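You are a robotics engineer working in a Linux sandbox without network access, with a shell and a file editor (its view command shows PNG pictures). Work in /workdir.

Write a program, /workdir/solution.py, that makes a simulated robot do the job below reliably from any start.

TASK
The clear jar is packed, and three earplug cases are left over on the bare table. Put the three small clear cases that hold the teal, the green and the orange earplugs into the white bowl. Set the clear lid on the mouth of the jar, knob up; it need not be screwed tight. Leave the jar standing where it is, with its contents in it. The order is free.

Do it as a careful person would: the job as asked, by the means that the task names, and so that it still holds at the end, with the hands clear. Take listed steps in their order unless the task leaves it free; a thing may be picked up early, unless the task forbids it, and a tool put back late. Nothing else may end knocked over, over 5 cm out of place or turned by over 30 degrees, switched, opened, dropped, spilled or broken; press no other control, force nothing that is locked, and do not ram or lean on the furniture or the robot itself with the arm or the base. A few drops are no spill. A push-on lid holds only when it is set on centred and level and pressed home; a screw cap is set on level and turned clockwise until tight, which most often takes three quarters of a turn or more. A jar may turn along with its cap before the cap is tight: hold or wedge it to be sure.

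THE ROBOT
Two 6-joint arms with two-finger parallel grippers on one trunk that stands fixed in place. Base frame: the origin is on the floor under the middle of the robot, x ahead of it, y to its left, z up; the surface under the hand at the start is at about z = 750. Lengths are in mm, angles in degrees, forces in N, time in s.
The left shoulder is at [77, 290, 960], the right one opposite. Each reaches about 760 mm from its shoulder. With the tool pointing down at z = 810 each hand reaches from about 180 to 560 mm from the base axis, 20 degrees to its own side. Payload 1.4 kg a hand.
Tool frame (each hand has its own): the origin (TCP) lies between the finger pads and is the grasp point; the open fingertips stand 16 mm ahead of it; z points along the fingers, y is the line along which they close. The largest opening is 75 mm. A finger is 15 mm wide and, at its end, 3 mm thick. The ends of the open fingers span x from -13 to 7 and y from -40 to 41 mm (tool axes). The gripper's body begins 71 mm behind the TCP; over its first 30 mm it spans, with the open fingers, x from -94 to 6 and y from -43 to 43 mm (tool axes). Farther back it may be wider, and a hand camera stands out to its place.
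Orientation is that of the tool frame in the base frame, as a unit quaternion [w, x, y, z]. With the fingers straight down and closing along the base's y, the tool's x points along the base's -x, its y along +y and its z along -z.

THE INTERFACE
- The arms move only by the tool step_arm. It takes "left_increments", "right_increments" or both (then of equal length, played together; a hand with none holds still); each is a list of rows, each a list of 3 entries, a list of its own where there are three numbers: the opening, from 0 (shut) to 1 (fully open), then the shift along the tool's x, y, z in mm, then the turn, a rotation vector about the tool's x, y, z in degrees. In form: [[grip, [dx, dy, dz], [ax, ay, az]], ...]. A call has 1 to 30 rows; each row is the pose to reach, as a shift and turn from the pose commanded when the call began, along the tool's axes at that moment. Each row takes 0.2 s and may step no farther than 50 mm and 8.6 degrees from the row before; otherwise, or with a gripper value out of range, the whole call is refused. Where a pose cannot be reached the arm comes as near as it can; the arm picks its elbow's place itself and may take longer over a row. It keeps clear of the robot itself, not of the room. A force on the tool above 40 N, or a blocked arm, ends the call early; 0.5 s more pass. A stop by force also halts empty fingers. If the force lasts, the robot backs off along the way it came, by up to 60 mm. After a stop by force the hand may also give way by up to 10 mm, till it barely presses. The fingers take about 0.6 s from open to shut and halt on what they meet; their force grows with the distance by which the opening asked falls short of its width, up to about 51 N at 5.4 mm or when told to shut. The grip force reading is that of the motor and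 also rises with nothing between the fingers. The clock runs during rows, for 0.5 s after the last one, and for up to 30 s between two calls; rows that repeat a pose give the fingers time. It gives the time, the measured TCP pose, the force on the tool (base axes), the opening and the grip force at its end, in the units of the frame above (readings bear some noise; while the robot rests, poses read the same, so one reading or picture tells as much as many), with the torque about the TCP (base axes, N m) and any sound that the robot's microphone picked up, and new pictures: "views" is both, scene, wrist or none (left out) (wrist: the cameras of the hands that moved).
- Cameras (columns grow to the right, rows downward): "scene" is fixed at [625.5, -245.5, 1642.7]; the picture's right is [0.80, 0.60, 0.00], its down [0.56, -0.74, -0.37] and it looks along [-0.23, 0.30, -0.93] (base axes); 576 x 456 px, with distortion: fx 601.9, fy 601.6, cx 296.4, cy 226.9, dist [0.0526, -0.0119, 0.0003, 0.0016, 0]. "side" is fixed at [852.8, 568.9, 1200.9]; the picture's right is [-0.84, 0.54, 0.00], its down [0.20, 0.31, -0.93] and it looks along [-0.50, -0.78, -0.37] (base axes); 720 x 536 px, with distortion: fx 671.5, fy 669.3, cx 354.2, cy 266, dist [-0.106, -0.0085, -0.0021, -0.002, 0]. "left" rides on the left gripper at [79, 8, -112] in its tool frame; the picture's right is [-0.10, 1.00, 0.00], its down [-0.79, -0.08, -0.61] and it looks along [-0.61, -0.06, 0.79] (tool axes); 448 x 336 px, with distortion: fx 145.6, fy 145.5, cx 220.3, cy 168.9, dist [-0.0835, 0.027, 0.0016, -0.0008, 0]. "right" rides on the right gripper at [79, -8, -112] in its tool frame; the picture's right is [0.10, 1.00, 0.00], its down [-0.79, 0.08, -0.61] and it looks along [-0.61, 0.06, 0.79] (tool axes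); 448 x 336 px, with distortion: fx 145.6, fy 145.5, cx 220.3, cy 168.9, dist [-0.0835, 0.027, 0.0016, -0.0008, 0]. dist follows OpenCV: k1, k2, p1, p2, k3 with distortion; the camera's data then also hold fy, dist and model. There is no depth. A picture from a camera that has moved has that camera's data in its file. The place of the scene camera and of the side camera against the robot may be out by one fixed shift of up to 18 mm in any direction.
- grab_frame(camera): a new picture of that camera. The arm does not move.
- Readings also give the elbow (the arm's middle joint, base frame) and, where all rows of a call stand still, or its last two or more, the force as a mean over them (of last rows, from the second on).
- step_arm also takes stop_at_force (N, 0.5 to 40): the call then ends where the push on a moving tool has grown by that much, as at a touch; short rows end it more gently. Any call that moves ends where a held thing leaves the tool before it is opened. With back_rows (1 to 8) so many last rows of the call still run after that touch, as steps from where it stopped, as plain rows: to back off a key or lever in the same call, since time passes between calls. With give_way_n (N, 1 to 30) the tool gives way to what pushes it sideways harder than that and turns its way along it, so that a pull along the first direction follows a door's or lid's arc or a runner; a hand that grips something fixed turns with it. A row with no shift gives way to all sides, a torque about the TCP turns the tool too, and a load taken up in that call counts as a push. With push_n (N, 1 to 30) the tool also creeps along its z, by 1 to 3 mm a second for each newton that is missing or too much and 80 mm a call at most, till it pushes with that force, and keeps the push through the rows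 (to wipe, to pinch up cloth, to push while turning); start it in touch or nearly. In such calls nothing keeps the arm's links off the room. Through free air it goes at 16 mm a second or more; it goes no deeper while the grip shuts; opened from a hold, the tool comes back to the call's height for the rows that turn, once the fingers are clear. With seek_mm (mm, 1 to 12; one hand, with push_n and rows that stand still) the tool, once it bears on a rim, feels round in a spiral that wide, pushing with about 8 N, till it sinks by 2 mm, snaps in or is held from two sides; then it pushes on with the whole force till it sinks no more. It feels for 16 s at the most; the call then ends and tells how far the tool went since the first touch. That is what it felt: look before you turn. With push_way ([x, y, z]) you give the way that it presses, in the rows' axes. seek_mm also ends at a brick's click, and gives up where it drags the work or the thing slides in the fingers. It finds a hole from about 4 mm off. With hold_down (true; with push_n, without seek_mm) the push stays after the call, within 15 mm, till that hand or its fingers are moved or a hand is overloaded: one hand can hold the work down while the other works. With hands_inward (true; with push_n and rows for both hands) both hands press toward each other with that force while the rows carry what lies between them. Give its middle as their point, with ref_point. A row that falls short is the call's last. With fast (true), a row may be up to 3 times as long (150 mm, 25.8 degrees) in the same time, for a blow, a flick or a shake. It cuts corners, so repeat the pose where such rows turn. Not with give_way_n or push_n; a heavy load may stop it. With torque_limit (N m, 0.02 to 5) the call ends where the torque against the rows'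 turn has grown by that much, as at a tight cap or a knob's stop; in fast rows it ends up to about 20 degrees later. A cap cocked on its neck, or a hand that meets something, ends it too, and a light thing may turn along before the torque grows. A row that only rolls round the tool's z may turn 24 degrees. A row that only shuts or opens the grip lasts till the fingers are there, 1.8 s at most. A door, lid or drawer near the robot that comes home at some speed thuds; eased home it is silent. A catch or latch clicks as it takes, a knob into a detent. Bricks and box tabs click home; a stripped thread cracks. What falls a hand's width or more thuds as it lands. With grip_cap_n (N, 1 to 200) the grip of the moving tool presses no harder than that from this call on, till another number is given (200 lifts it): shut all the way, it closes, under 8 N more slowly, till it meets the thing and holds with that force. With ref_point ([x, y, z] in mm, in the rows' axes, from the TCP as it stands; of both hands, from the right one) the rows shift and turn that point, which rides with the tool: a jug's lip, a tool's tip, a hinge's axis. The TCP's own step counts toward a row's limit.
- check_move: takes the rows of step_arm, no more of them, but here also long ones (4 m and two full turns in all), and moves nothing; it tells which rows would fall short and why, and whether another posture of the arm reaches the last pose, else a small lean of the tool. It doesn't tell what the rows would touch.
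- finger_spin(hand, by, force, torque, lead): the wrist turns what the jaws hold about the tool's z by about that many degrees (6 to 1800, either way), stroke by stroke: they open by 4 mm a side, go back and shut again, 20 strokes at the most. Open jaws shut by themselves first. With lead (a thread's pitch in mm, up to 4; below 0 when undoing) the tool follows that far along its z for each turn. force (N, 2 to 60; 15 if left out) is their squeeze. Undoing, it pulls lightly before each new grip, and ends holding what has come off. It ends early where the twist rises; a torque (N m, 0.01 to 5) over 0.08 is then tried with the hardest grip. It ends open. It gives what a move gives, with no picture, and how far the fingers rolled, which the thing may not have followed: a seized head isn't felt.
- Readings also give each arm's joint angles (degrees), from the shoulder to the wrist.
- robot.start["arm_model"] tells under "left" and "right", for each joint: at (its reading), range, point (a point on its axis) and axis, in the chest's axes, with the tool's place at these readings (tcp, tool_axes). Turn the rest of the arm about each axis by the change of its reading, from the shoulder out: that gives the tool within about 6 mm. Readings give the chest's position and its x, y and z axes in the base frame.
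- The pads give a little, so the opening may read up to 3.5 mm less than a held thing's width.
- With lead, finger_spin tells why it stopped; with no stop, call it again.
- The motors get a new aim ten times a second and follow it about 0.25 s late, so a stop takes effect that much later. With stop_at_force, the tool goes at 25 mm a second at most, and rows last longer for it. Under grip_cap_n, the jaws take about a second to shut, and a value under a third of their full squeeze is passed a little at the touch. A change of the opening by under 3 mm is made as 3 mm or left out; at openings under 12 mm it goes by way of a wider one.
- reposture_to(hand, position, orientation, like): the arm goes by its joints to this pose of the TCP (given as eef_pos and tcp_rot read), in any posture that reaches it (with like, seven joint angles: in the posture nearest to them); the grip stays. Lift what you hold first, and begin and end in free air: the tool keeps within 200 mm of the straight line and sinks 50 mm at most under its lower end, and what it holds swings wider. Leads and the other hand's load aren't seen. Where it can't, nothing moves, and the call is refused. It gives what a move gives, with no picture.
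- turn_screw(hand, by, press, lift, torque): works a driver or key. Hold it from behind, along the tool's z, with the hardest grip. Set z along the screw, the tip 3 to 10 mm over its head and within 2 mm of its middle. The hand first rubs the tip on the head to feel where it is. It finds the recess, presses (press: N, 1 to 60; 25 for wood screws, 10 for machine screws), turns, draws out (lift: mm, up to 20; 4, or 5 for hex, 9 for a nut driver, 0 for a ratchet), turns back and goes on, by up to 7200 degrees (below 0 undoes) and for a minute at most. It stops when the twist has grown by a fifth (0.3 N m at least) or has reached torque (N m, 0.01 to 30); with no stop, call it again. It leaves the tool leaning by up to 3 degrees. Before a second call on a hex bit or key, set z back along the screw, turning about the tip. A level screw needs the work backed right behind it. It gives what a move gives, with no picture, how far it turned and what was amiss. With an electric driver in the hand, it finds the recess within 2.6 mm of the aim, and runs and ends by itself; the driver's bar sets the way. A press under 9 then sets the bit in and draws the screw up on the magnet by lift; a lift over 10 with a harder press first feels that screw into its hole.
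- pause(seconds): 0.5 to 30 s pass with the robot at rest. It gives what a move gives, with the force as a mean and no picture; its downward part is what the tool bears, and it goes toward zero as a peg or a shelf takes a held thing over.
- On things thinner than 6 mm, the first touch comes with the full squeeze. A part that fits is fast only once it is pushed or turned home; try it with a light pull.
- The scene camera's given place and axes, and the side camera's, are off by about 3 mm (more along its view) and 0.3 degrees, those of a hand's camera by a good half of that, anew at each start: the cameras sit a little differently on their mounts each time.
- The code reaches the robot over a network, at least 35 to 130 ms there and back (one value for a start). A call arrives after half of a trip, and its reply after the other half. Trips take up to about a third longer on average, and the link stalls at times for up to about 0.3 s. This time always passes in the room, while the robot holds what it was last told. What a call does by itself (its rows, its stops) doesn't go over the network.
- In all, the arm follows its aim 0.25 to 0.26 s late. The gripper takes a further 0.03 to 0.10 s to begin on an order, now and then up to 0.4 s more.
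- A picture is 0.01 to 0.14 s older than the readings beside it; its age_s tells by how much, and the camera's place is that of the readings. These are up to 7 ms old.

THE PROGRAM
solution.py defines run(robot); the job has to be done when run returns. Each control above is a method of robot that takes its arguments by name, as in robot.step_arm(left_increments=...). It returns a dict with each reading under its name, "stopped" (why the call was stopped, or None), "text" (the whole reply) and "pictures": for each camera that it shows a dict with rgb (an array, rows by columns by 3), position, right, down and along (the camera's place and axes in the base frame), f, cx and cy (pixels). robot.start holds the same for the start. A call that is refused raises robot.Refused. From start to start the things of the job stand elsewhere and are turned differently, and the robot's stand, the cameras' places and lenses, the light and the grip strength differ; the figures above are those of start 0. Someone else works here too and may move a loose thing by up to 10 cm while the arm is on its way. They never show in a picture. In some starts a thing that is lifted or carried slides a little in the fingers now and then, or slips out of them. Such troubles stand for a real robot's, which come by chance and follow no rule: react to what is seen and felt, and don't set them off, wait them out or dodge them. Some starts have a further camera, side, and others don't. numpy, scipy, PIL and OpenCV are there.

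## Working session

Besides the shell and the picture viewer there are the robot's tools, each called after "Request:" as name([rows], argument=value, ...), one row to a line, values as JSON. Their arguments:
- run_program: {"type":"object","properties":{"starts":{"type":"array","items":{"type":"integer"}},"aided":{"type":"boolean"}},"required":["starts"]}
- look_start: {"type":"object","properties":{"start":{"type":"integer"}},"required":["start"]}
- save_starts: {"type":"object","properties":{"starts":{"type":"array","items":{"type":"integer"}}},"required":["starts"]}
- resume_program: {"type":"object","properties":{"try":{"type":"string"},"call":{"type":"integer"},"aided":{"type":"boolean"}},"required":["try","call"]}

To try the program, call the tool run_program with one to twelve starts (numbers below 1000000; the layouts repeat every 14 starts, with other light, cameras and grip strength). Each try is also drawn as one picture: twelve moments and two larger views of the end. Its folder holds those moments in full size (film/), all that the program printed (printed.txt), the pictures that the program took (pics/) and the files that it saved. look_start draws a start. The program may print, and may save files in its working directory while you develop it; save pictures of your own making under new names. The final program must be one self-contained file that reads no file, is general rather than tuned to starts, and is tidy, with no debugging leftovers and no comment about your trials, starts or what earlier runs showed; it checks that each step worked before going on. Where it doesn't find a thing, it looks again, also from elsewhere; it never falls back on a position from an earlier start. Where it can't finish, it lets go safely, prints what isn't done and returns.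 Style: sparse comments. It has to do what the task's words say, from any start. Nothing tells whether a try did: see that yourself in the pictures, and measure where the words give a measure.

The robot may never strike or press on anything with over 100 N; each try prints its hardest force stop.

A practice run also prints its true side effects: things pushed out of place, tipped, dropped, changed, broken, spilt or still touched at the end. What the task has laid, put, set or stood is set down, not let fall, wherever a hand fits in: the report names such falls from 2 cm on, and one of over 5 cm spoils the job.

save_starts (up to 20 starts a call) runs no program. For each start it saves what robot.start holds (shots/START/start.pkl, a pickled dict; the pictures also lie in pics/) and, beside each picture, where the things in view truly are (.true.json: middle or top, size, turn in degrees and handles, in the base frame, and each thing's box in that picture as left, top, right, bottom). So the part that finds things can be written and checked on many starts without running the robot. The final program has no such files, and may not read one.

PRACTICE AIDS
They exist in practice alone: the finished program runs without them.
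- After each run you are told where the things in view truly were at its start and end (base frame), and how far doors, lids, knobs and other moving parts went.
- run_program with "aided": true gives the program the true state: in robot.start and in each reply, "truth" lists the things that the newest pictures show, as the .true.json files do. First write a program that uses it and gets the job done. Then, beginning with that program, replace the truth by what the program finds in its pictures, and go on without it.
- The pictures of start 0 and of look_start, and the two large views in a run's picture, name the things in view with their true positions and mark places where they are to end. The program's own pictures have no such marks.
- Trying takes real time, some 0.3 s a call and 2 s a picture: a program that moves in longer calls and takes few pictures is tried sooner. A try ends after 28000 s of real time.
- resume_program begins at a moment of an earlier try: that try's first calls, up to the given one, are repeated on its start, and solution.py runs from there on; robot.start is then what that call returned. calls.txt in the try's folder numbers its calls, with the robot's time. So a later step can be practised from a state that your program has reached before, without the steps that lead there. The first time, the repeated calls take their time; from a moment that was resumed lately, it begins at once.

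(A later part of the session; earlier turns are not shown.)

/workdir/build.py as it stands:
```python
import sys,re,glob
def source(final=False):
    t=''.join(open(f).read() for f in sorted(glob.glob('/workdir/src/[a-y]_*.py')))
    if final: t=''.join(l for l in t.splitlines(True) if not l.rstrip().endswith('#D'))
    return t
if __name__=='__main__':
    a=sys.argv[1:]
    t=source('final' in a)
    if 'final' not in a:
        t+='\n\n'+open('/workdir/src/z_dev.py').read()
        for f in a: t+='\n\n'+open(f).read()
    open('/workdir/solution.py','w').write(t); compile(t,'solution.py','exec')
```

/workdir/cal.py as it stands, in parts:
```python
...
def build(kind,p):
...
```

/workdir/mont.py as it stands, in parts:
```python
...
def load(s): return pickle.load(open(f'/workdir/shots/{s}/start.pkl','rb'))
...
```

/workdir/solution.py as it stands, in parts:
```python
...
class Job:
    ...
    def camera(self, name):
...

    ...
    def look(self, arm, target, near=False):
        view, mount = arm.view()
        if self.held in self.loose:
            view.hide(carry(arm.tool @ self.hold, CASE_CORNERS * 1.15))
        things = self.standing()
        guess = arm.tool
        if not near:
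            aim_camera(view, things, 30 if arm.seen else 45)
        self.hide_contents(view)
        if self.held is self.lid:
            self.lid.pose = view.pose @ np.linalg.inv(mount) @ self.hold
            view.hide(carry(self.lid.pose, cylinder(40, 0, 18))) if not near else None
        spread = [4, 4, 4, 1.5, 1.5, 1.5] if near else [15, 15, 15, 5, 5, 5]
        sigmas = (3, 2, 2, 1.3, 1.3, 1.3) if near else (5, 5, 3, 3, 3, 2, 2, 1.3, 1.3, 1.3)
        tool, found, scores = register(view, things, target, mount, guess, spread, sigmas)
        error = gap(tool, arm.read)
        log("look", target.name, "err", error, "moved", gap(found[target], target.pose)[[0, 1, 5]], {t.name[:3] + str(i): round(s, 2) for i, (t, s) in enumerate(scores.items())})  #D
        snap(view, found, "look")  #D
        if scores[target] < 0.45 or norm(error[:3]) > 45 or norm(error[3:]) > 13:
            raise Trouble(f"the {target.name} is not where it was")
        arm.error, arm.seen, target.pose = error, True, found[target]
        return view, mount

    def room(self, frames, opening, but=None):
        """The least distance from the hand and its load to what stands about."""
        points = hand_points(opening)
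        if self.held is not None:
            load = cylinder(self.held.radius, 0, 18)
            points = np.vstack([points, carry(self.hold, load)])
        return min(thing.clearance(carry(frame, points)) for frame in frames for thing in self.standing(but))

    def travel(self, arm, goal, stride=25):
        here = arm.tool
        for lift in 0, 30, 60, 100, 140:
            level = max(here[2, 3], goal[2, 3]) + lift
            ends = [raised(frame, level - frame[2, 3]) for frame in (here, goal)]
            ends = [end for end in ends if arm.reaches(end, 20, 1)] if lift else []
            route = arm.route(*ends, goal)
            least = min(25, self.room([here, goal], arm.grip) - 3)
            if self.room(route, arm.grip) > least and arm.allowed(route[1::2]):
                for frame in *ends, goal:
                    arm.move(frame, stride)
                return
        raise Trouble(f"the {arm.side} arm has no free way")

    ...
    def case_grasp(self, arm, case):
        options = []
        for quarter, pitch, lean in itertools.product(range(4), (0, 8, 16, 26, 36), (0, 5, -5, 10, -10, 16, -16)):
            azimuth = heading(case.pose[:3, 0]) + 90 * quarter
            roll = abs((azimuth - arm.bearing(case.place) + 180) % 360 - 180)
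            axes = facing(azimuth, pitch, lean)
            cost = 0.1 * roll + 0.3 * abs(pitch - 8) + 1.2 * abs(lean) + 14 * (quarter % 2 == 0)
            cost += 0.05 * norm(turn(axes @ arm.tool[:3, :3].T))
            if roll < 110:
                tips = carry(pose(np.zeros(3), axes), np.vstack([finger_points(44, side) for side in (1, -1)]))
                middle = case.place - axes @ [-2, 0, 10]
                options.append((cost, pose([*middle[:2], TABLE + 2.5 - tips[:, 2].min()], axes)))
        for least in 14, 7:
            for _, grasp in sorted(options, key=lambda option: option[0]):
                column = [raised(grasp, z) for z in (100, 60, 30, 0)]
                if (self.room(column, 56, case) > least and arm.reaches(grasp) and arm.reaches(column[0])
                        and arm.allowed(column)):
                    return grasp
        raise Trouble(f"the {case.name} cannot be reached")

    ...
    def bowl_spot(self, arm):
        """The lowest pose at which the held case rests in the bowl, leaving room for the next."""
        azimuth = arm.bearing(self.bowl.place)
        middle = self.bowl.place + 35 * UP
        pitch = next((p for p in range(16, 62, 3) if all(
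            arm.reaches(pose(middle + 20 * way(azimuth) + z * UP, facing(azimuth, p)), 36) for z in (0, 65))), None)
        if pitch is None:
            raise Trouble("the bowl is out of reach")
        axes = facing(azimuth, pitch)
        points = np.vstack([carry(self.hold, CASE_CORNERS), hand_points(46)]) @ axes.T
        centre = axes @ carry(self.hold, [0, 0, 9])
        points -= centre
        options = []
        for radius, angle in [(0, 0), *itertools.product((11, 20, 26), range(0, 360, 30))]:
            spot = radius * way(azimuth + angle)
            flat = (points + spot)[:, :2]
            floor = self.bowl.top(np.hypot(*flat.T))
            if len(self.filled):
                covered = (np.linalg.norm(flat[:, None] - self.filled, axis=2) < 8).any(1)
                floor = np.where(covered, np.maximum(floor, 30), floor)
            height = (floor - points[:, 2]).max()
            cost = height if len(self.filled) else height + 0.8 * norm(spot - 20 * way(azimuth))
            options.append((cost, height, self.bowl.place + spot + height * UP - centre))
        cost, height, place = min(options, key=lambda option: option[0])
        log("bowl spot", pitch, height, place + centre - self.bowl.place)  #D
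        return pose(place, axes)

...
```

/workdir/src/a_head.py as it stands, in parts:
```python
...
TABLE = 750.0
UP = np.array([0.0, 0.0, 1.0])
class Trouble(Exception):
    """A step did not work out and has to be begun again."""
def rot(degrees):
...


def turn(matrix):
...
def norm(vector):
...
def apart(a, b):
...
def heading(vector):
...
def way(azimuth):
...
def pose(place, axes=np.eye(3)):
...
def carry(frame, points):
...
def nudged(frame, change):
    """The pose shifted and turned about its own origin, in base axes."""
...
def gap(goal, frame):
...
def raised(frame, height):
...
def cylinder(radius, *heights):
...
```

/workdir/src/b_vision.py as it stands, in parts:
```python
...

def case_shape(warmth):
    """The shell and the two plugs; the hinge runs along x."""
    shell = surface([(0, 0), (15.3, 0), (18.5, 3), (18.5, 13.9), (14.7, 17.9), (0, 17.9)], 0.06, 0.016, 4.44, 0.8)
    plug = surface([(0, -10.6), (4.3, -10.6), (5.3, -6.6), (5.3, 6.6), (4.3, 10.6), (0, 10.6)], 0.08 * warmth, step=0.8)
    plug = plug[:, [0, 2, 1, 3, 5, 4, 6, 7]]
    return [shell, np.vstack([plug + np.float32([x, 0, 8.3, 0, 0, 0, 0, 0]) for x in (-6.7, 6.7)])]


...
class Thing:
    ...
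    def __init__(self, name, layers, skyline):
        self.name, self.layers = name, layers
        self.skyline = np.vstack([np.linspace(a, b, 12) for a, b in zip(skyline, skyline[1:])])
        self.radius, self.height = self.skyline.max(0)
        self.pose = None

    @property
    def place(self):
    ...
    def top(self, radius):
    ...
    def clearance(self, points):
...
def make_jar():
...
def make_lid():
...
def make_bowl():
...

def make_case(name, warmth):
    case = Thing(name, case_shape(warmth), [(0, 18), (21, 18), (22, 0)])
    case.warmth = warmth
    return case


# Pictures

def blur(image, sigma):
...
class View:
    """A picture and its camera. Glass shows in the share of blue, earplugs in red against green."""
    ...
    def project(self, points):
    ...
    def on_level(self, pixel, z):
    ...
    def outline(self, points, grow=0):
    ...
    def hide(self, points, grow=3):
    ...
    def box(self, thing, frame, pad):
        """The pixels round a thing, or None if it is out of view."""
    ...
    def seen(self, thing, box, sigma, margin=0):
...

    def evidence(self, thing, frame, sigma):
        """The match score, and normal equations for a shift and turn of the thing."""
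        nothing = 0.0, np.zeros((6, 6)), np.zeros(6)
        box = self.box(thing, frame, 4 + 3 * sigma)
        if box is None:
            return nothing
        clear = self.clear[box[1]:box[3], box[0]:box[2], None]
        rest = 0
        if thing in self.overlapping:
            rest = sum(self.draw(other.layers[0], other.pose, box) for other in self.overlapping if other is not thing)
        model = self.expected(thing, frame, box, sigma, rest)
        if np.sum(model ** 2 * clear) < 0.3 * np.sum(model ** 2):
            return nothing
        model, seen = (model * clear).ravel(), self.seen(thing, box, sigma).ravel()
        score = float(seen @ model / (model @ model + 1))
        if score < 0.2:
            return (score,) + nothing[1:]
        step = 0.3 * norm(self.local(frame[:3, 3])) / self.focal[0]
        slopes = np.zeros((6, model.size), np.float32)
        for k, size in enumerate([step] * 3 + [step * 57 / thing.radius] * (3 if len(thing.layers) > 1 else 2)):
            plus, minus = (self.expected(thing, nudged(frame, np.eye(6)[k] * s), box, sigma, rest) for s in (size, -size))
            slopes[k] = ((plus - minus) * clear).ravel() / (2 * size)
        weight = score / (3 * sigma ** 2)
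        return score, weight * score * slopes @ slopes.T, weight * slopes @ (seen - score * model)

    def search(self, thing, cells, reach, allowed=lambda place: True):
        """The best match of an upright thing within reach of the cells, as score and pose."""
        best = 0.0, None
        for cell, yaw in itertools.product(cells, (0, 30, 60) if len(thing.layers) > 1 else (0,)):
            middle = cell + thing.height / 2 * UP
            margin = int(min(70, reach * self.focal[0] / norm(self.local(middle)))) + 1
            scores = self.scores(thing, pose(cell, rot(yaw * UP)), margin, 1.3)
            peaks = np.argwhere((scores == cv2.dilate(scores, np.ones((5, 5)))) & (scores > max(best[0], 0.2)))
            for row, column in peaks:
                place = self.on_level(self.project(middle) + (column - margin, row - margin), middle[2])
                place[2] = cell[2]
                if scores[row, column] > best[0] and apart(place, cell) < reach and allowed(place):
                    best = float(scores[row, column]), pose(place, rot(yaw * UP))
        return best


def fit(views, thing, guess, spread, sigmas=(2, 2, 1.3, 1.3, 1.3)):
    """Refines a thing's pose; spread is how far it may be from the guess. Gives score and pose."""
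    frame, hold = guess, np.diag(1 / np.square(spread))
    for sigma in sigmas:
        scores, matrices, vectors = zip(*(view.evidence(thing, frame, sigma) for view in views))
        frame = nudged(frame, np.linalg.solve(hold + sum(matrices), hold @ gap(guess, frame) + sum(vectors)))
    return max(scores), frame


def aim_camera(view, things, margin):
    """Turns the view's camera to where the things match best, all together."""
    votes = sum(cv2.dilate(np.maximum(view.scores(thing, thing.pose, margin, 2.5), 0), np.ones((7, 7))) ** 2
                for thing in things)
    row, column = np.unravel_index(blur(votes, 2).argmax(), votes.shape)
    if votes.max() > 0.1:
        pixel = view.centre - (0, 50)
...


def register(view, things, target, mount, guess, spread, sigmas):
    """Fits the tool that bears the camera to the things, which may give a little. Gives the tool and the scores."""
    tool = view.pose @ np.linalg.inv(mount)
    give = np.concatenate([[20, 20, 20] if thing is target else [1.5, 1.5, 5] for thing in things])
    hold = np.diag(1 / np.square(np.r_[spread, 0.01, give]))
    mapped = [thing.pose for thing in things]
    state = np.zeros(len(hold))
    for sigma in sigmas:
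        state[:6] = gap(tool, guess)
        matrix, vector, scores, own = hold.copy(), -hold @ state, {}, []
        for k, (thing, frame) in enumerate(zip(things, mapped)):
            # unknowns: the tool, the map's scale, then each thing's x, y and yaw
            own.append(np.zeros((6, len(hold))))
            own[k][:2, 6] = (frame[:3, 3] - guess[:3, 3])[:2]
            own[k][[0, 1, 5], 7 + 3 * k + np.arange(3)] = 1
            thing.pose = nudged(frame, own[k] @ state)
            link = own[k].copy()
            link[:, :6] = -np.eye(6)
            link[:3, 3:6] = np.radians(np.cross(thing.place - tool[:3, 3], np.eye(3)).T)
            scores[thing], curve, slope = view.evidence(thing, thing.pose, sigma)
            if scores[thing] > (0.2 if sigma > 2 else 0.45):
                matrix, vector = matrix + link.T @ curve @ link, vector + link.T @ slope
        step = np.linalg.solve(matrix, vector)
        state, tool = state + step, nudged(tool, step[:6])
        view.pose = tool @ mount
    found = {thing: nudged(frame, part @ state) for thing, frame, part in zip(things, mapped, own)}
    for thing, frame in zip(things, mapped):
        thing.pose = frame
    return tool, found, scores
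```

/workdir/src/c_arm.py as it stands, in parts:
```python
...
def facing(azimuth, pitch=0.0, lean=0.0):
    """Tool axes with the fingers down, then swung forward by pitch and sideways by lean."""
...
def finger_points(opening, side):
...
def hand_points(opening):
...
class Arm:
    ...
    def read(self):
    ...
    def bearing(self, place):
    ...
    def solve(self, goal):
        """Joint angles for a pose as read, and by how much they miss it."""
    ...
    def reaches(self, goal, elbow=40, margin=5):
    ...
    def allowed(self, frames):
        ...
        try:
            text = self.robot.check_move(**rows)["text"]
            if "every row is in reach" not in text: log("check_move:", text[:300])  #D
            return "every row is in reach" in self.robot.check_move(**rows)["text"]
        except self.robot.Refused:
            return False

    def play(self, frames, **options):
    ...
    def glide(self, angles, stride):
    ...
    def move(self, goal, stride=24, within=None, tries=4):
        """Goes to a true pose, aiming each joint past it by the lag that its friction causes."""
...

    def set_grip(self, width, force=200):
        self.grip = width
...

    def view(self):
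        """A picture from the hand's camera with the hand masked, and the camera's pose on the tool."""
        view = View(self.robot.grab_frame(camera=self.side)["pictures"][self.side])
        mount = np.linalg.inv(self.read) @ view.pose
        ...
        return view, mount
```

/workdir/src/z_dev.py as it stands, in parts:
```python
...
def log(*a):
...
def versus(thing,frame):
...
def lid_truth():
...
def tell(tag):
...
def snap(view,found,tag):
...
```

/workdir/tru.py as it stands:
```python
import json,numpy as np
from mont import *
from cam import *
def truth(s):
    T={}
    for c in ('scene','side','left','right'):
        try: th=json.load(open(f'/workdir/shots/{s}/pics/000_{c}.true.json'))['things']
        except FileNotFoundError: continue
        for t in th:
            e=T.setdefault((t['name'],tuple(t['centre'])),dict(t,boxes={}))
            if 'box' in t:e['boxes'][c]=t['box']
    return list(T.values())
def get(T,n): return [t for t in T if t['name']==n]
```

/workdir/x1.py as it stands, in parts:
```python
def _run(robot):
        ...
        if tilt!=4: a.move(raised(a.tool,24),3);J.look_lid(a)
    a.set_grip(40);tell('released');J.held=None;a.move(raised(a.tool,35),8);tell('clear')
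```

```bash
cd /workdir; python - <<'E'
t=open('src/b_vision.py').read()
a=t.index('def register(')
t=t[:a]+'''def register(view, things, target, mount, guess, spread, sigmas):
    """Fits the tool that bears the camera to the things, which may each give a little.

    Returns the tool's pose, the target's pose and the things' scores.
    """
    tool = view.pose @ np.linalg.inv(mount)
    give = [[20 if thing is target else 1.5] * 2 + [0.3] + [45 / thing.radius] * 2 + [10] for thing in things]
    hold = np.diag(1 / np.square(np.r_[spread, 0.01, np.ravel(give)]))
    state, scores = np.zeros(len(hold)), {}
    # The unknowns are the tool's pose, the map's scale and each thing's own pose.
    own = {thing: np.eye(6, len(hold), 7 + 6 * k) for k, thing in enumerate(things)}
    for thing in things:
        own[thing][:2, 6] = (thing.place - guess[:3, 3])[:2]
    for sigma in sigmas:
        state[:6] = gap(tool, guess)
        matrix, vector = hold.copy(), -hold @ state
        for thing in things:
            frame, link = nudged(thing.pose, own[thing] @ state), own[thing].copy()
            link[:, :6] = -np.eye(6)
            link[:3, 3:6] = np.radians(np.cross(frame[:3, 3] - tool[:3, 3], np.eye(3)).T)
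            scores[thing], curve, slope = view.evidence(thing, frame, sigma)
            if scores[thing] > (0.2 if sigma > 2 else 0.45):
                matrix, vector = matrix + link.T @ curve @ link, vector + link.T @ slope
        step = np.linalg.solve(matrix, vector)
        state, tool = state + step, nudged(tool, step[:6])
        view.pose = tool @ mount
    return tool, target and nudged(target.pose, own[target] @ state * [1, 1, 0, 0, 0, 1]), scores


'''
t=t.replace('''def case_shape(warmth):
    """The shell and the two plugs; the hinge runs along x."""''','''def case_shape(warmth, on_edge):
    """The shell and the two plugs; the hinge runs along x."""''')
t=t.replace('''    return [shell, np.vstack([plug + np.float32([x, 0, 8.3, 0, 0, 0, 0, 0]) for x in (-6.7, 6.7)])]
''','''    layers = [shell, np.vstack([plug + np.float32([x, 0, 8.3, 0, 0, 0, 0, 0]) for x in (-6.7, 6.7)])]
    if on_edge:
        layers = [cloud[:, [0, 2, 1, 3, 5, 4, 6, 7]] + np.float32([0, -9, 18, 0, 0, 0, 0, 0]) for cloud in layers]
    return layers
''')
a=t.index('def make_case');b=t.index('# Pictures')
t=t[:a]+'''class Case(Thing):
    def __init__(self, warmth, on_edge=False):
        depth, height = (9, 35) if on_edge else (16, 18)
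        super().__init__("orange case" if warmth > 0 else "teal or green case", case_shape(warmth, on_edge),
                         [(0, height), (21, height), (22, 0)])
        self.warmth, self.on_edge = warmth, on_edge
        self.hull = np.array(list(itertools.product((-16, 0, 16), (-depth, 0, depth), (0, height))), float)
        self.yaws = range(0, 180 if on_edge else 90, 30)


'''+t[b:]
t=t.replace('''        self.pose = None

    @property''','''        self.hull = cylinder(self.radius, 0, 16)
        self.pose, self.yaws = None, [0]

    @property''')
t=t.replace('itertools.product(cells, (0, 30, 60) if len(thing.layers) > 1 else (0,))','itertools.product(cells, thing.yaws)')
t=t.replace('(3 if len(thing.layers) > 1 else 2)','(3 if len(thing.yaws) > 1 else 2)')
t=t.replace('''    def evidence(self''','''    def warmth(self, point):
        """Red against green at a point, beyond that of the grey in which the cases are seen."""
        return float(cv2.getRectSubPix(blur(self.tints[1], 1.5), (1, 1), self.project(point).tolist())[0, 0])

    def evidence(self''')
a=t.index('def fit(');b=t.index('def aim_camera')
t=t[:a]+'''def fit(view, thing, guess, spread, sigmas=(2, 2, 1.3, 1.3, 1.3), frame=None):
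    """Refines a thing's pose; spread is how far it may be from the guess. Returns score and pose."""
    frame, hold = guess if frame is None else frame, np.diag(1 / np.square(spread))
    for sigma in sigmas:
        score, curve, slope = view.evidence(thing, frame, sigma)
        frame = nudged(frame, np.linalg.solve(hold + curve, hold @ gap(guess, frame) + slope))
    return score, frame


'''+t[b:]
open('src/b_vision.py','w').write(t)

t=open('src/c_arm.py').read()
t=t.replace('''    def set_grip(self''','''    def relax(self):
        """Takes the aim back to where the arm is, so that it presses on nothing."""
        self.glide(self.solve(self.read)[0], 5)

    def recover_aim(self):
        """After a stop the commanded pose is unknown; an absolute move in free air sets it anew."""
        try:
            reply = self.robot.reposture_to(hand=self.side, position=self.state[self.side + "_eef_pos"],
                                            orientation=self.state[self.side + "_tcp_rot"],
                                            like=self.state[self.side + "_joint angles"])
        except self.robot.Refused:
            log("reposture refused")  #D
            return
        self.aim, self.adrift = self.read, False
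        self.state = reply
        log("reposture", gap(self.read, self.aim))  #D

    def set_grip(self''')
t=t.replace('''            text = self.robot.check_move(**rows)["text"]
            if "every row is in reach" not in text: log("check_move:", text[:300])  #D
            return "every row is in reach" in self.robot.check_move(**rows)["text"]
        except self.robot.Refused:
            return False
''','''            text = self.robot.check_move(**rows)["text"]
        except self.robot.Refused:
            return False
        if "every row is in reach" not in text: log("check_move:", text[:300])  #D
        return "every row is in reach" in text
''')
open('src/c_arm.py','w').write(t)
E
cat > src/d_job.py <<'E'
# The job

FLAT = [9, 9, 0.01, 0.01, 0.01, 20]
GRID = [np.array([x, y, TABLE]) for x in range(200, 850, 120) for y in range(-360, 361, 120)]
KNOB = 35 * UP
MOUTH, SEAT = 100.0, 91.0
FAR = (5, 5, 3, 3, 3, 2, 2, 1.3, 1.3, 1.3)
NEAR = (3, 2, 2, 1.3, 1.3, 1.3)


def slant(frame):
    return np.degrees(np.arccos(min(1.0, frame[2, 2])))


class Job:
    def __init__(self, robot):
        self.robot = robot
        self.left, self.right = Arm(robot, "left"), Arm(robot, "right")
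        self.bowl, self.jar, self.lid = make_bowl(), make_jar(), make_lid()
        self.cases = [Case(1), Case(-1), Case(-1)]
        self.filled = np.zeros((0, 2))
        self.vacant = []
        self.held, self.hold = None, None
        self.lid_done = False

    def standing(self, but=None):
        things = [self.bowl, self.jar, self.lid, *self.cases]
        return [thing for thing in things if thing.pose is not None and thing not in (self.held, but)]

    def on_jar(self):
        return self.held is not self.lid and self.lid.pose is not None and self.lid.place[2] > TABLE + 50

    # Looking

    def scene(self):
        return View(self.robot.grab_frame(camera="scene")["pictures"]["scene"])

    def find(self, view, thing, cells, reach):
        """The best score and pose of a thing on a free part of the table."""
        others = [other for other in self.standing(thing) if other.place[2] < TABLE + 50]

        def free(place):
            if any(apart(place, other.place) < 0.75 * (other.radius + thing.radius) - 8 for other in others):
                return False
            return not isinstance(thing, Case) or view.shows_plugs(place + thing.height / 2 * UP, thing.warmth)

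        guess = view.search(thing, cells, reach, free)[1]
        if guess is None:
            return 0.0, None
        turns = (0, 90) if isinstance(thing, Case) else (0,)
        return max((fit(view, thing, nudged(guess, np.r_[0, 0, 0, 0, 0, a]), FLAT) for a in turns), key=lambda f: f[0])

    def locate(self, view, thing):
        """Looks for a thing all over the table; a case may also have tumbled onto its edge."""
        score, frame = self.find(view, thing, GRID, 88)
        if isinstance(thing, Case) and score < 0.78:
            other = Case(thing.warmth, not thing.on_edge)
            other_score, other_frame = self.find(view, other, GRID, 88)
            if other_score > score + (0.05 if other.on_edge else -0.05):
                self.cases[self.cases.index(thing)] = thing = other
                score, frame = other_score, other_frame
        log("locate", thing.name, round(score, 2), getattr(thing, "on_edge", ""), frame is not None and frame[:3, 3], versus(thing, frame))  #D
        thing.pose = frame if score > 0.56 else None

    def missing(self):
        return [thing for thing in (self.bowl, self.jar, self.lid, *self.cases) if thing.pose is None]

    def survey(self):
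        """Maps the table from the scene camera, with both arms out of the way."""
        view = self.scene()
        was = self.jar.pose
        for thing in self.standing():
            if thing is not self.lid or not self.on_jar():
                score, frame = fit(view, thing, thing.pose, FLAT)
                thing.pose = frame if score > (0.5 if thing is self.jar and self.lid_done else 0.64) else None
                log("survey", thing.name, round(score, 2), frame[:3, 3], versus(thing, frame))  #D
        for thing in self.missing():
            self.locate(view, thing)
        snap(view, {thing: thing.pose for thing in self.standing()}, "survey")  #D
        if self.bowl.pose is not None and view.box(self.bowl, self.bowl.pose, 0):
            inside = view.outline(carry(self.bowl.pose, cylinder(52, 45))) > 0
            tint = blur(view.tints[1], 1)
            marks = np.argwhere(inside & (np.abs(tint - np.median(tint[inside])) > 0.07))[::2, ::-1]
            self.filled = np.array([view.on_level(mark, TABLE + 22) - self.bowl.place for mark in marks]).reshape(-1, 3)[:, :2]
            log("filled", len(self.filled))  #D
        if not self.vacant:
            self.vacant = [thing.place for thing in self.standing() if thing not in (self.bowl, self.jar)]

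    def hand_view(self, arm):
        view, mount = arm.view()
        if self.held is not None:
            if not 10 < arm.opening < 45:
                raise Trouble(f"the {self.held.name} slipped")
            score, frame = fit(view, self.held, arm.tool @ self.hold, [5, 5, 5, 8, 8, 1], (4, 3, 3, 2, 2, 1.3, 1.3))
            log("hold", round(score, 2), gap(frame, arm.tool @ self.hold))  #D
            snap(view, {self.held: frame}, "hold")  #D
            if score > 0.5:
                self.hold = np.linalg.inv(arm.tool) @ frame
            view.hide(carry(arm.tool @ self.hold, self.held.hull))
        return view, mount

    def hide_contents(self, view):
        if self.jar.pose is not None:
            view.hide(carry(self.jar.pose, cylinder(23, 1, 39)), 2)

    def follow(self, view, thing):
        """Looks round a thing's old place in case someone has moved it."""
        cells = [thing.place + (x, y, 0) for x in range(-100, 101, 50) for y in range(-100, 101, 50)]
        score, frame = self.find(view, thing, cells, 38)
        log("follow", thing.name, round(score, 2), frame is not None and frame[:3, 3] - thing.place)  #D
        if score > 0.68:
            thing.pose = frame

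    def look(self, arm, target, near=False):
        """Corrects the tool's pose and the target's from the hand camera."""
        view, mount = self.hand_view(arm)
        things, guess, clear = self.standing(self.lid if self.on_jar() else None), arm.tool, view.clear.copy()
        spread = [4, 4, 4, 1.2, 1.2, 1.2] if near else [7, 7, 7, 2, 2, 2] if arm.seen else [15, 15, 15, 5, 5, 5]
        for again in True, False:
            view.pose, view.clear = guess @ mount, clear.copy()
            if not near:
                aim_camera(view, things, 25 if arm.seen else 45)
            self.hide_contents(view)
            tool, frame, scores = register(view, things, target, mount, guess, spread, NEAR if near else FAR)
            error = gap(tool, arm.read)
            log("look", target.name, "err", error, "moved", gap(frame, target.pose)[[0, 1, 5]], {t.name[:3] + str(i): round(s, 2) for i, (t, s) in enumerate(scores.items())})  #D
            snap(view, {**{t: t.pose for t in things}, target: frame}, "look")  #D
            if scores[target] > 0.5 and norm(error[:3]) < 45 and norm(error[3:]) < 13:
                arm.error, arm.seen, target.pose = error, True, frame
                return
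            if again and not near:
                view.clear = clear.copy()
                if max(scores.values()) < 0.7:
                    view.pose = guess @ mount
                self.follow(view, target)
            else:
                raise Trouble(f"the {target.name} is not where it was")

    def look_at_mouth(self, arm):
        """Measures the lid against the jar where the two overlap in the picture."""
        view, mount = arm.view()
        self.hide_contents(view)
        view.overlapping = [self.lid, self.jar]
        tool = guess = arm.tool
        in_hand = self.hold if self.held is self.lid else np.linalg.inv(tool) @ self.lid.pose
        now, spread = in_hand, [1.5, 1.5, 1.5, 2, 2, 1] if self.held is self.lid else [6, 6, 6, 10, 10, 1]
        for sigmas in (4, 3), (2, 2), (1.3, 1.3), (1.3, 1.3):
            self.lid.pose = tool @ now
            tool, self.jar.pose, scores = register(view, self.standing(self.lid), self.jar, mount, guess,
                                                   [4, 4, 4, 1.2, 1.2, 1.2], sigmas)
            score, self.lid.pose = fit(view, self.lid, tool @ in_hand, spread, sigmas, tool @ now)
            now = np.linalg.inv(tool) @ self.lid.pose
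        log("lid", round(score, 2), round(scores[self.jar], 2), "err", gap(tool, arm.read), "knob", carry(now, KNOB), "rel", self.lid.place - self.jar.place, self.lid.pose[:2, 2] * 57.3, "true", lid_truth())  #D
        snap(view, {self.lid: self.lid.pose, self.jar: self.jar.pose}, "lid")  #D
        if min(score, scores[self.jar]) < 0.5:
            raise Trouble("the lid and the jar are not where they were")
        arm.error = gap(tool, arm.read)
        if self.held is self.lid:
            self.hold = now
        return self.lid.place[2] - TABLE

    # Moving

    def room(self, frames, opening, but=None):
        """The least distance from the hand and its load to what stands about."""
        points = hand_points(opening)
        if self.held is not None:
            points = np.vstack([points, carry(self.hold, self.held.hull)])
        return min((thing.clearance(carry(frame, points)) for frame in frames for thing in self.standing(but)), default=99)

    def travel(self, arm, goal, stride=24):
        here = arm.tool
        least = min(25, self.room([here, goal], arm.grip) - 3)
        for lift in None, 0, 30, 60, 100, 140:
            corners = []
            if lift is not None:
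                corners = [raised(frame, max(here[2, 3], goal[2, 3]) + lift - frame[2, 3]) for frame in (here, goal)]
                corners = [corner for corner, end in zip(corners, (here, goal))
                           if corner[2, 3] > end[2, 3] + 3 and arm.reaches(corner, 20, 1)]
            route = arm.route(*corners, goal)
            if self.room(route, arm.grip) > least and arm.allowed(route[1::2]):
                for frame in *corners, goal:
                    arm.move(frame, stride)
                return
        raise Trouble(f"the {arm.side} arm has no free way")

    def hover(self, arm, target, plan, stride=24):
        """Goes to plan() over the target and looks, anew if the target turns out to be elsewhere."""
        for _ in range(3):
            before = target.place
            self.travel(arm, plan(), stride)
            self.look(arm, target)
            if apart(before, target.place) < 15:
                return
        raise Trouble(f"the {target.name} keeps moving")

    def take(self, arm, thing, widths):
        arm.set_grip(0, 28)
        tell("gripped")  #D
        if not widths[0] < arm.opening < widths[1]:
            arm.set_grip(56)
            raise Trouble(f"the fingers missed the {thing.name}")
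        self.held, self.hold = thing, np.linalg.inv(arm.tool) @ thing.pose
        self.hold[1, 3] -= carry(self.hold, KNOB if thing is self.lid else thing.height / 2 * UP)[1]
        arm.move(raised(arm.tool, 40), 10)
        tell("lifted")  #D
        self.hand_view(arm)

    def release(self, arm, width, rise):
        arm.relax()
        if arm.opening < 10:
            raise Trouble(f"the {self.held.name} slipped")
        self.held.pose = arm.tool @ self.hold
        tell("before release")  #D
        arm.set_grip(width)
        self.held = None
        tell("released")  #D
        arm.move(raised(arm.tool, rise), 10)

    def set_aside(self, arm):
        """Sets what the hand holds down on a free part of the table."""
        thing = self.held
        axes = arm.tool[:3, :3]
        for place in sorted(self.vacant, key=lambda place: apart(place, arm.tool[:3, 3])):
            for swung in rot((arm.bearing(place) - arm.bearing(arm.tool[:3, 3])) * UP) @ axes, axes:
                lowest = carry(pose(np.zeros(3), swung), np.vstack([carry(self.hold, thing.hull), hand_points(40)]))[:, 2].min()
                spot = pose([*(place - swung @ self.hold[:3, 3])[:2], TABLE - lowest], swung)
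                if arm.reaches(spot, 25, 2) and self.room([spot], 56) > 12:
                    self.travel(arm, raised(spot, 40), 18)
                    arm.move(spot, 5, (5, 5, 3), 2)
                    self.release(arm, arm.opening + 15, 50)
                    thing.pose = None
                    return
        raise Trouble(f"there is no room to set the {thing.name} down")

    def withdraw(self, arm):
        """Empties the hand and takes the arm out of the scene camera's way."""
        if self.held is not None and arm.grip == 0:
            if arm.opening > 10:
                self.set_aside(arm)
            else:
                self.held.pose, self.held = None, None
        spot = pose([230, 380 if arm is self.left else -300, 980], facing(0))
        if norm(gap(arm.tool, spot)[:3]) > 40:
            rise = min(60, TABLE + 150 - arm.tool[2, 3])
            if rise > 10 and arm.reaches(raised(arm.tool, rise), 20, 1):
                arm.move(raised(arm.tool, rise), 12)
            self.travel(arm, spot)
        if arm.adrift:
            arm.recover_aim()

    # The cases

    def case_grasp(self, arm, case):
        """The cheapest grasp that is in reach and clear of the other things, best across the plugs."""
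        fingers = np.vstack([finger_points(44, side) for side in (1, -1)])
        options = []
        for quarter, skew, pitch, lean in itertools.product(
                (1, 3) if case.on_edge else range(4), (0, 16, -16), (0, 8, 16, 26, 36), (0, 5, -5, 10, -10, 16, -16)):
            azimuth = heading(case.pose[:3, 0]) + 90 * quarter + skew
            roll = abs((azimuth - arm.bearing(case.place) + 180) % 360 - 180)
            if roll < 110:
                axes = facing(azimuth, pitch, lean)
                cost = 0.1 * roll + 0.3 * abs(pitch - 8) + 1.2 * abs(lean) + abs(skew) + 14 * (quarter % 2 == 0)
                middle = case.place + case.height / 2 * UP - axes @ [-2, 0, 9]
                options.append((cost + 0.05 * norm(turn(axes @ arm.tool[:3, :3].T)),
                                pose([*middle[:2], TABLE + 2.5 - (fingers @ axes[2]).min()], axes)))
        for least in 14, 6:
            for _, grasp in sorted(options, key=lambda option: option[0]):
                column = [raised(grasp, z) for z in (100, 60, 30, 0)]
                if (arm.reaches(grasp) and self.room(column, 56, case) > least and arm.reaches(column[0])
                        and arm.allowed(column)):
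                    log("grasp", grasp[:3, 3], arm.solve(grasp)[0], "z", grasp[:3, 2] * 57, "cost", round(_, 1), least)  #D
                    return grasp
        raise Trouble(f"the {case.name} cannot be reached")

    def pick_case(self, arm, case):
        arm.grip = 56
        self.hover(arm, case, lambda: raised(self.case_grasp(arm, case), 100))
        offset = np.linalg.inv(case.pose) @ self.case_grasp(arm, case)
        self.travel(arm, raised(case.pose @ offset, 48), 15)
        self.look(arm, case, True)
        arm.move(raised(case.pose @ offset, 22 + case.height - 18), 10, (3, 3, 6))
        self.look(arm, case, True)
        arm.move(case.pose @ offset, 6, (2.5, 2.5, 2))
        self.take(arm, case, (29, 41))

    def pitch_for(self, arm, place, heights, elbow, what):
        """The steepest pitch, in the arm's own plane, at which it reaches these heights over a place."""
        for pitch in range(16, 60, 2):
            if all(arm.reaches(pose(place + z * UP, facing(arm.bearing(place), pitch)), elbow) for z in heights):
                return pitch
        raise Trouble(f"the {what} is out of reach")

    def bowl_pitch(self, arm):
        return self.pitch_for(arm, self.bowl.place + 20 * way(arm.bearing(self.bowl.place)), (35, 100), 36, "bowl")

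    def bowl_spot(self, arm):
        """The lowest pose at which the held case rests in the bowl; the first one goes to the far side."""
        azimuth = arm.bearing(self.bowl.place)
        axes = facing(azimuth, self.bowl_pitch(arm))
        middle = axes @ carry(self.hold, self.held.height / 2 * UP)
        points = np.vstack([carry(self.hold, self.held.hull), hand_points(46)]) @ axes.T - middle
        options = []
        for radius, angle in [(0, 0), *itertools.product((11, 20, 25), range(0, 360, 30))]:
            spot = radius * way(azimuth + angle)
            flat = (points + spot)[:, :2]
            floor = self.bowl.top(np.hypot(*flat.T))
            covered = (np.linalg.norm(flat[:, None] - self.filled, axis=2) < 8).any(1)
            height = (np.where(covered, np.maximum(floor, 30), floor) - points[:, 2]).max()
            cost = height if len(self.filled) else height + 0.8 * norm(spot - 20 * way(azimuth))
            options.append((cost, self.bowl.place + spot + height * UP - middle))
        log("bowl spot", self.bowl_pitch(arm), min(options, key=lambda option: option[0])[1] + middle - self.bowl.place)  #D
        return pose(min(options, key=lambda option: option[0])[1], axes)

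    def put_case(self, arm):
        def above():
            spot = self.bowl_spot(arm)
            return raised(spot, TABLE + 98 - spot[2, 3])

        case = self.held
        self.hover(arm, self.bowl, above, 20)
        spot = self.bowl_spot(arm)
        arm.move(raised(spot, 25), 10, (3, 3, 8))
        self.look(arm, self.bowl, True)
        spot = self.bowl_spot(arm)
        arm.move(spot, 5, (6, 6, 5), 2)
        self.release(arm, 46, 60)
        self.cases.remove(case)
        self.filled = np.vstack([self.filled, (carry(case.pose, 0.7 * case.hull) - self.bowl.place)[:, :2]])

    # The lid

    def jar_pitch(self, arm):
        return self.pitch_for(arm, self.jar.place, (120, 170), 50, "jar")

    def lid_grasp(self, arm):
        knob, pitch = carry(self.lid.pose, KNOB), self.jar_pitch(arm)
        for least, swing in itertools.product((14, 6), (0, 20, -20, 40, -40, 60, -60, 80, -80)):
            axes = facing(arm.bearing(knob) + swing, pitch)
            grasp = pose(knob - axes @ [-1, 0, 4], axes)
            column = [raised(grasp, z) for z in (45 if self.on_jar() else 85, 30, 0)]
            if self.room(column, 45, self.lid) > least and arm.reaches(grasp, 30) and arm.allowed(column):
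                return grasp
        raise Trouble("the lid cannot be reached")

    def pick_lid(self, arm):
        def look():
            return self.look_at_mouth(arm) if self.on_jar() else self.look(arm, self.lid, True)

        arm.grip = 45
        if not self.on_jar():
            self.hover(arm, self.lid, lambda: raised(self.lid_grasp(arm), 85))
        self.travel(arm, raised(self.lid_grasp(arm), 40), 15)
        look()
        arm.move(raised(self.lid_grasp(arm), 14), 6, (2, 2, 5))
        look()
        arm.move(self.lid_grasp(arm), 4, (1.5, 1.5, 2))
        self.take(arm, self.lid, (13, 22))

    def over_jar(self, arm, height, out=0.0, tilt=0.0):
        """The tool's pose that has the held lid's rim at this height, so far out, its near edge tilted down."""
        azimuth = arm.bearing(self.jar.place)
        axes = arm.tool[:3, :3]
        axes = rot((azimuth - heading(axes[:, 1]) + 90) * UP) @ axes
        axes = rot(np.degrees(np.cross(axes @ self.hold[:3, 2], UP))) @ axes
        axes = rot(-tilt * way(azimuth + 90)) @ axes
        return pose(self.jar.place + height * UP + out * way(azimuth) - axes @ self.hold[:3, 3], axes)

    def put_lid(self, arm):
        """The fit is too close to go straight down: the near edge is hooked over the neck and drawn in first."""
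        self.hover(arm, self.jar, lambda: self.over_jar(arm, MOUTH + 32), 18)
        for attempt in range(4):
            back, push, tilt = -5 - attempt, 1.5 + attempt, 9
            log("attempt", attempt)  #D
            arm.move(self.over_jar(arm, MOUTH + 22, back, tilt), 5)
            self.look_at_mouth(arm)
            arm.move(self.over_jar(arm, MOUTH + 12, back, tilt), 3, (1.5, 1.5, 4), 3)
            self.look_at_mouth(arm)
            for depth in 1, 4, 7:
                arm.move(self.over_jar(arm, MOUTH - depth, back, tilt), 2)
                if self.look_at_mouth(arm) < MOUTH + 1:
                    break
            arm.move(self.over_jar(arm, MOUTH - 4, push, tilt), 1.5)
            self.look_at_mouth(arm)
            for height in SEAT + 1, SEAT - 3:
                arm.move(self.over_jar(arm, height, push / 2, 1), 1.5)
                if self.look_at_mouth(arm) < MOUTH - 3:
                    break
            if self.lid.place[2] < TABLE + MOUTH - 2:
                break
            arm.move(raised(arm.tool, 20), 3)
        else:
            raise Trouble("the lid does not go over the neck")
        self.release(arm, 42, 35)
        self.check_lid(arm)

    def check_lid(self, arm):
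        height = self.look_at_mouth(arm)
        self.lid_done = height < SEAT + 4 and slant(self.lid.pose) < 5 and apart(self.lid.place, self.jar.place) < 5
        log("seated", self.lid_done)  #D

    # The whole

    def choose(self, arms, *plans):
        for arm in arms:
            try:
                for plan in plans:
                    plan(arm)
                return arm
            except Trouble:
                if arm is arms[-1]:
                    raise

    def step(self):
        cases = [case for case in self.cases if case.pose is not None]
        if cases and self.bowl.pose is not None:
            case = min(cases, key=lambda case: apart(case.place, self.bowl.place))
            arm = self.choose((self.right, self.left), self.bowl_pitch, lambda arm: self.case_grasp(arm, case))
            self.pick_case(arm, case)
            self.put_case(arm)
        elif not self.lid_done and self.lid.pose is not None and self.jar.pose is not None:
            arm = self.choose((self.left, self.right), self.lid_grasp)
            self.pick_lid(arm)
            self.put_lid(arm)
        else:
            return False
        return True

    def run(self):
        for _ in range(14):
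            try:
                for arm in self.right, self.left:
                    self.withdraw(arm)
                self.survey()
                if not self.step():
                    break
            except Trouble as trouble:
                log("TROUBLE", trouble)  #D
                tell("trouble")  #D
        print("left:", [case.name for case in self.cases], "lid done:", self.lid_done)


def run(robot):
    Job(robot).run()
E
cat > t4.py <<'E'
import build,time,pickle,glob
exec(build.source())
from tru import *
np.set_printoptions(precision=2,suppress=True,linewidth=200)
for s in range(20):
    d=load(s);T=truth(s);v=View(d['pictures']['scene'])
    out=[]
    for c in sorted(get(T,'earplug case'),key=lambda t:t['centre'][0]):
        t=Case(1 if not out else -1)
        k,f=v.search(t,[np.array([*c['centre'][:2],750.])],25)
        out.append(v.warmth(f[:3,3]+9*UP))
    b=np.array([*get(T,'bowl')[0]['centre'][:2],775.])
    tab=np.median([v.warmth(np.array([x,y,750.])) for x in range(350,700,50) for y in range(-200,200,50)])
    print(s,np.array(out),'bowl %.2f table %.2f'%(v.warmth(b),tab),'floor %.2f'%v.warmth(np.array([200,0,750.])))
E
python t4.py
```

```text
0 [ 0.14 -0.1  -0.09] bowl -0.03 table 0.06 floor -0.03
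1 [ 0.13 -0.1  -0.1 ] bowl -0.02 table 0.07 floor 0.00
2 [ 0.15 -0.1  -0.1 ] bowl -0.03 table 0.07 floor -0.01
3 [ 0.15 -0.12 -0.09] bowl -0.02 table 0.07 floor 0.02
4 [ 0.16 -0.13 -0.13] bowl -0.05 table 0.06 floor 0.01
5 [ 0.15 -0.09 -0.09] bowl -0.01 table 0.07 floor 0.07
6 [ 0.16 -0.1  -0.1 ] bowl -0.03 table 0.06 floor -0.04
7 [ 0.12 -0.1  -0.11] bowl -0.02 table 0.05 floor 0.02
8 [ 0.11 -0.1  -0.1 ] bowl -0.03 table 0.05 floor 0.01
9 [ 0.14 -0.1  -0.09] bowl -0.03 table 0.05 floor 0.00
10 [ 0.18 -0.09 -0.09] bowl -0.01 table 0.09 floor 0.02
11 [ 0.14 -0.15 -0.15] bowl -0.03 table 0.06 floor 0.00
12 [ 0.16 -0.09 -0.08] bowl -0.01 table 0.08 floor 0.04
13 [ 0.14 -0.11 -0.12] bowl -0.03 table 0.06 floor -0.02
14 [ 0.15 -0.1  -0.09] bowl -0.02 table 0.07 floor -0.01
15 [ 0.12 -0.09 -0.1 ] bowl -0.04 table 0.05 floor 0.03
16 [ 0.14 -0.1  -0.1 ] bowl -0.02 table 0.07 floor 0.02
17 [ 0.13 -0.13 -0.12] bowl -0.04 table 0.04 floor 0.02
18 [ 0.12 -0.14 -0.15] bowl -0.05 table 0.04 floor -0.05
19 [ 0.12 -0.11 -0.12] bowl -0.04 table 0.04 floor 0.05
```

```bash
cd /workdir; python - <<'E'
t=open('src/b_vision.py').read()
a=t.index('    def warmth(');b=t.index('    def evidence(self')
t=t[:a]+'''    def shows_plugs(self, point, warmth):
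        """Whether the point is clearly warmer than the table, or cooler than any grey."""
        tint = blur(self.tints[1], 1.5)
        table = tint[(self.outline(carry(pose([480, 0, TABLE]), cylinder(200, 0))) > 0) & (self.clear > 0)]
        excess = cv2.getRectSubPix(tint, (1, 1), self.project(point).tolist())[0, 0] - np.median(table if table.size else tint)
        return excess > 0.03 if warmth > 0 else excess < -0.12

'''+t[b:]
open('src/b_vision.py','w').write(t)
E
python build.py
```

```text
(no output)
```

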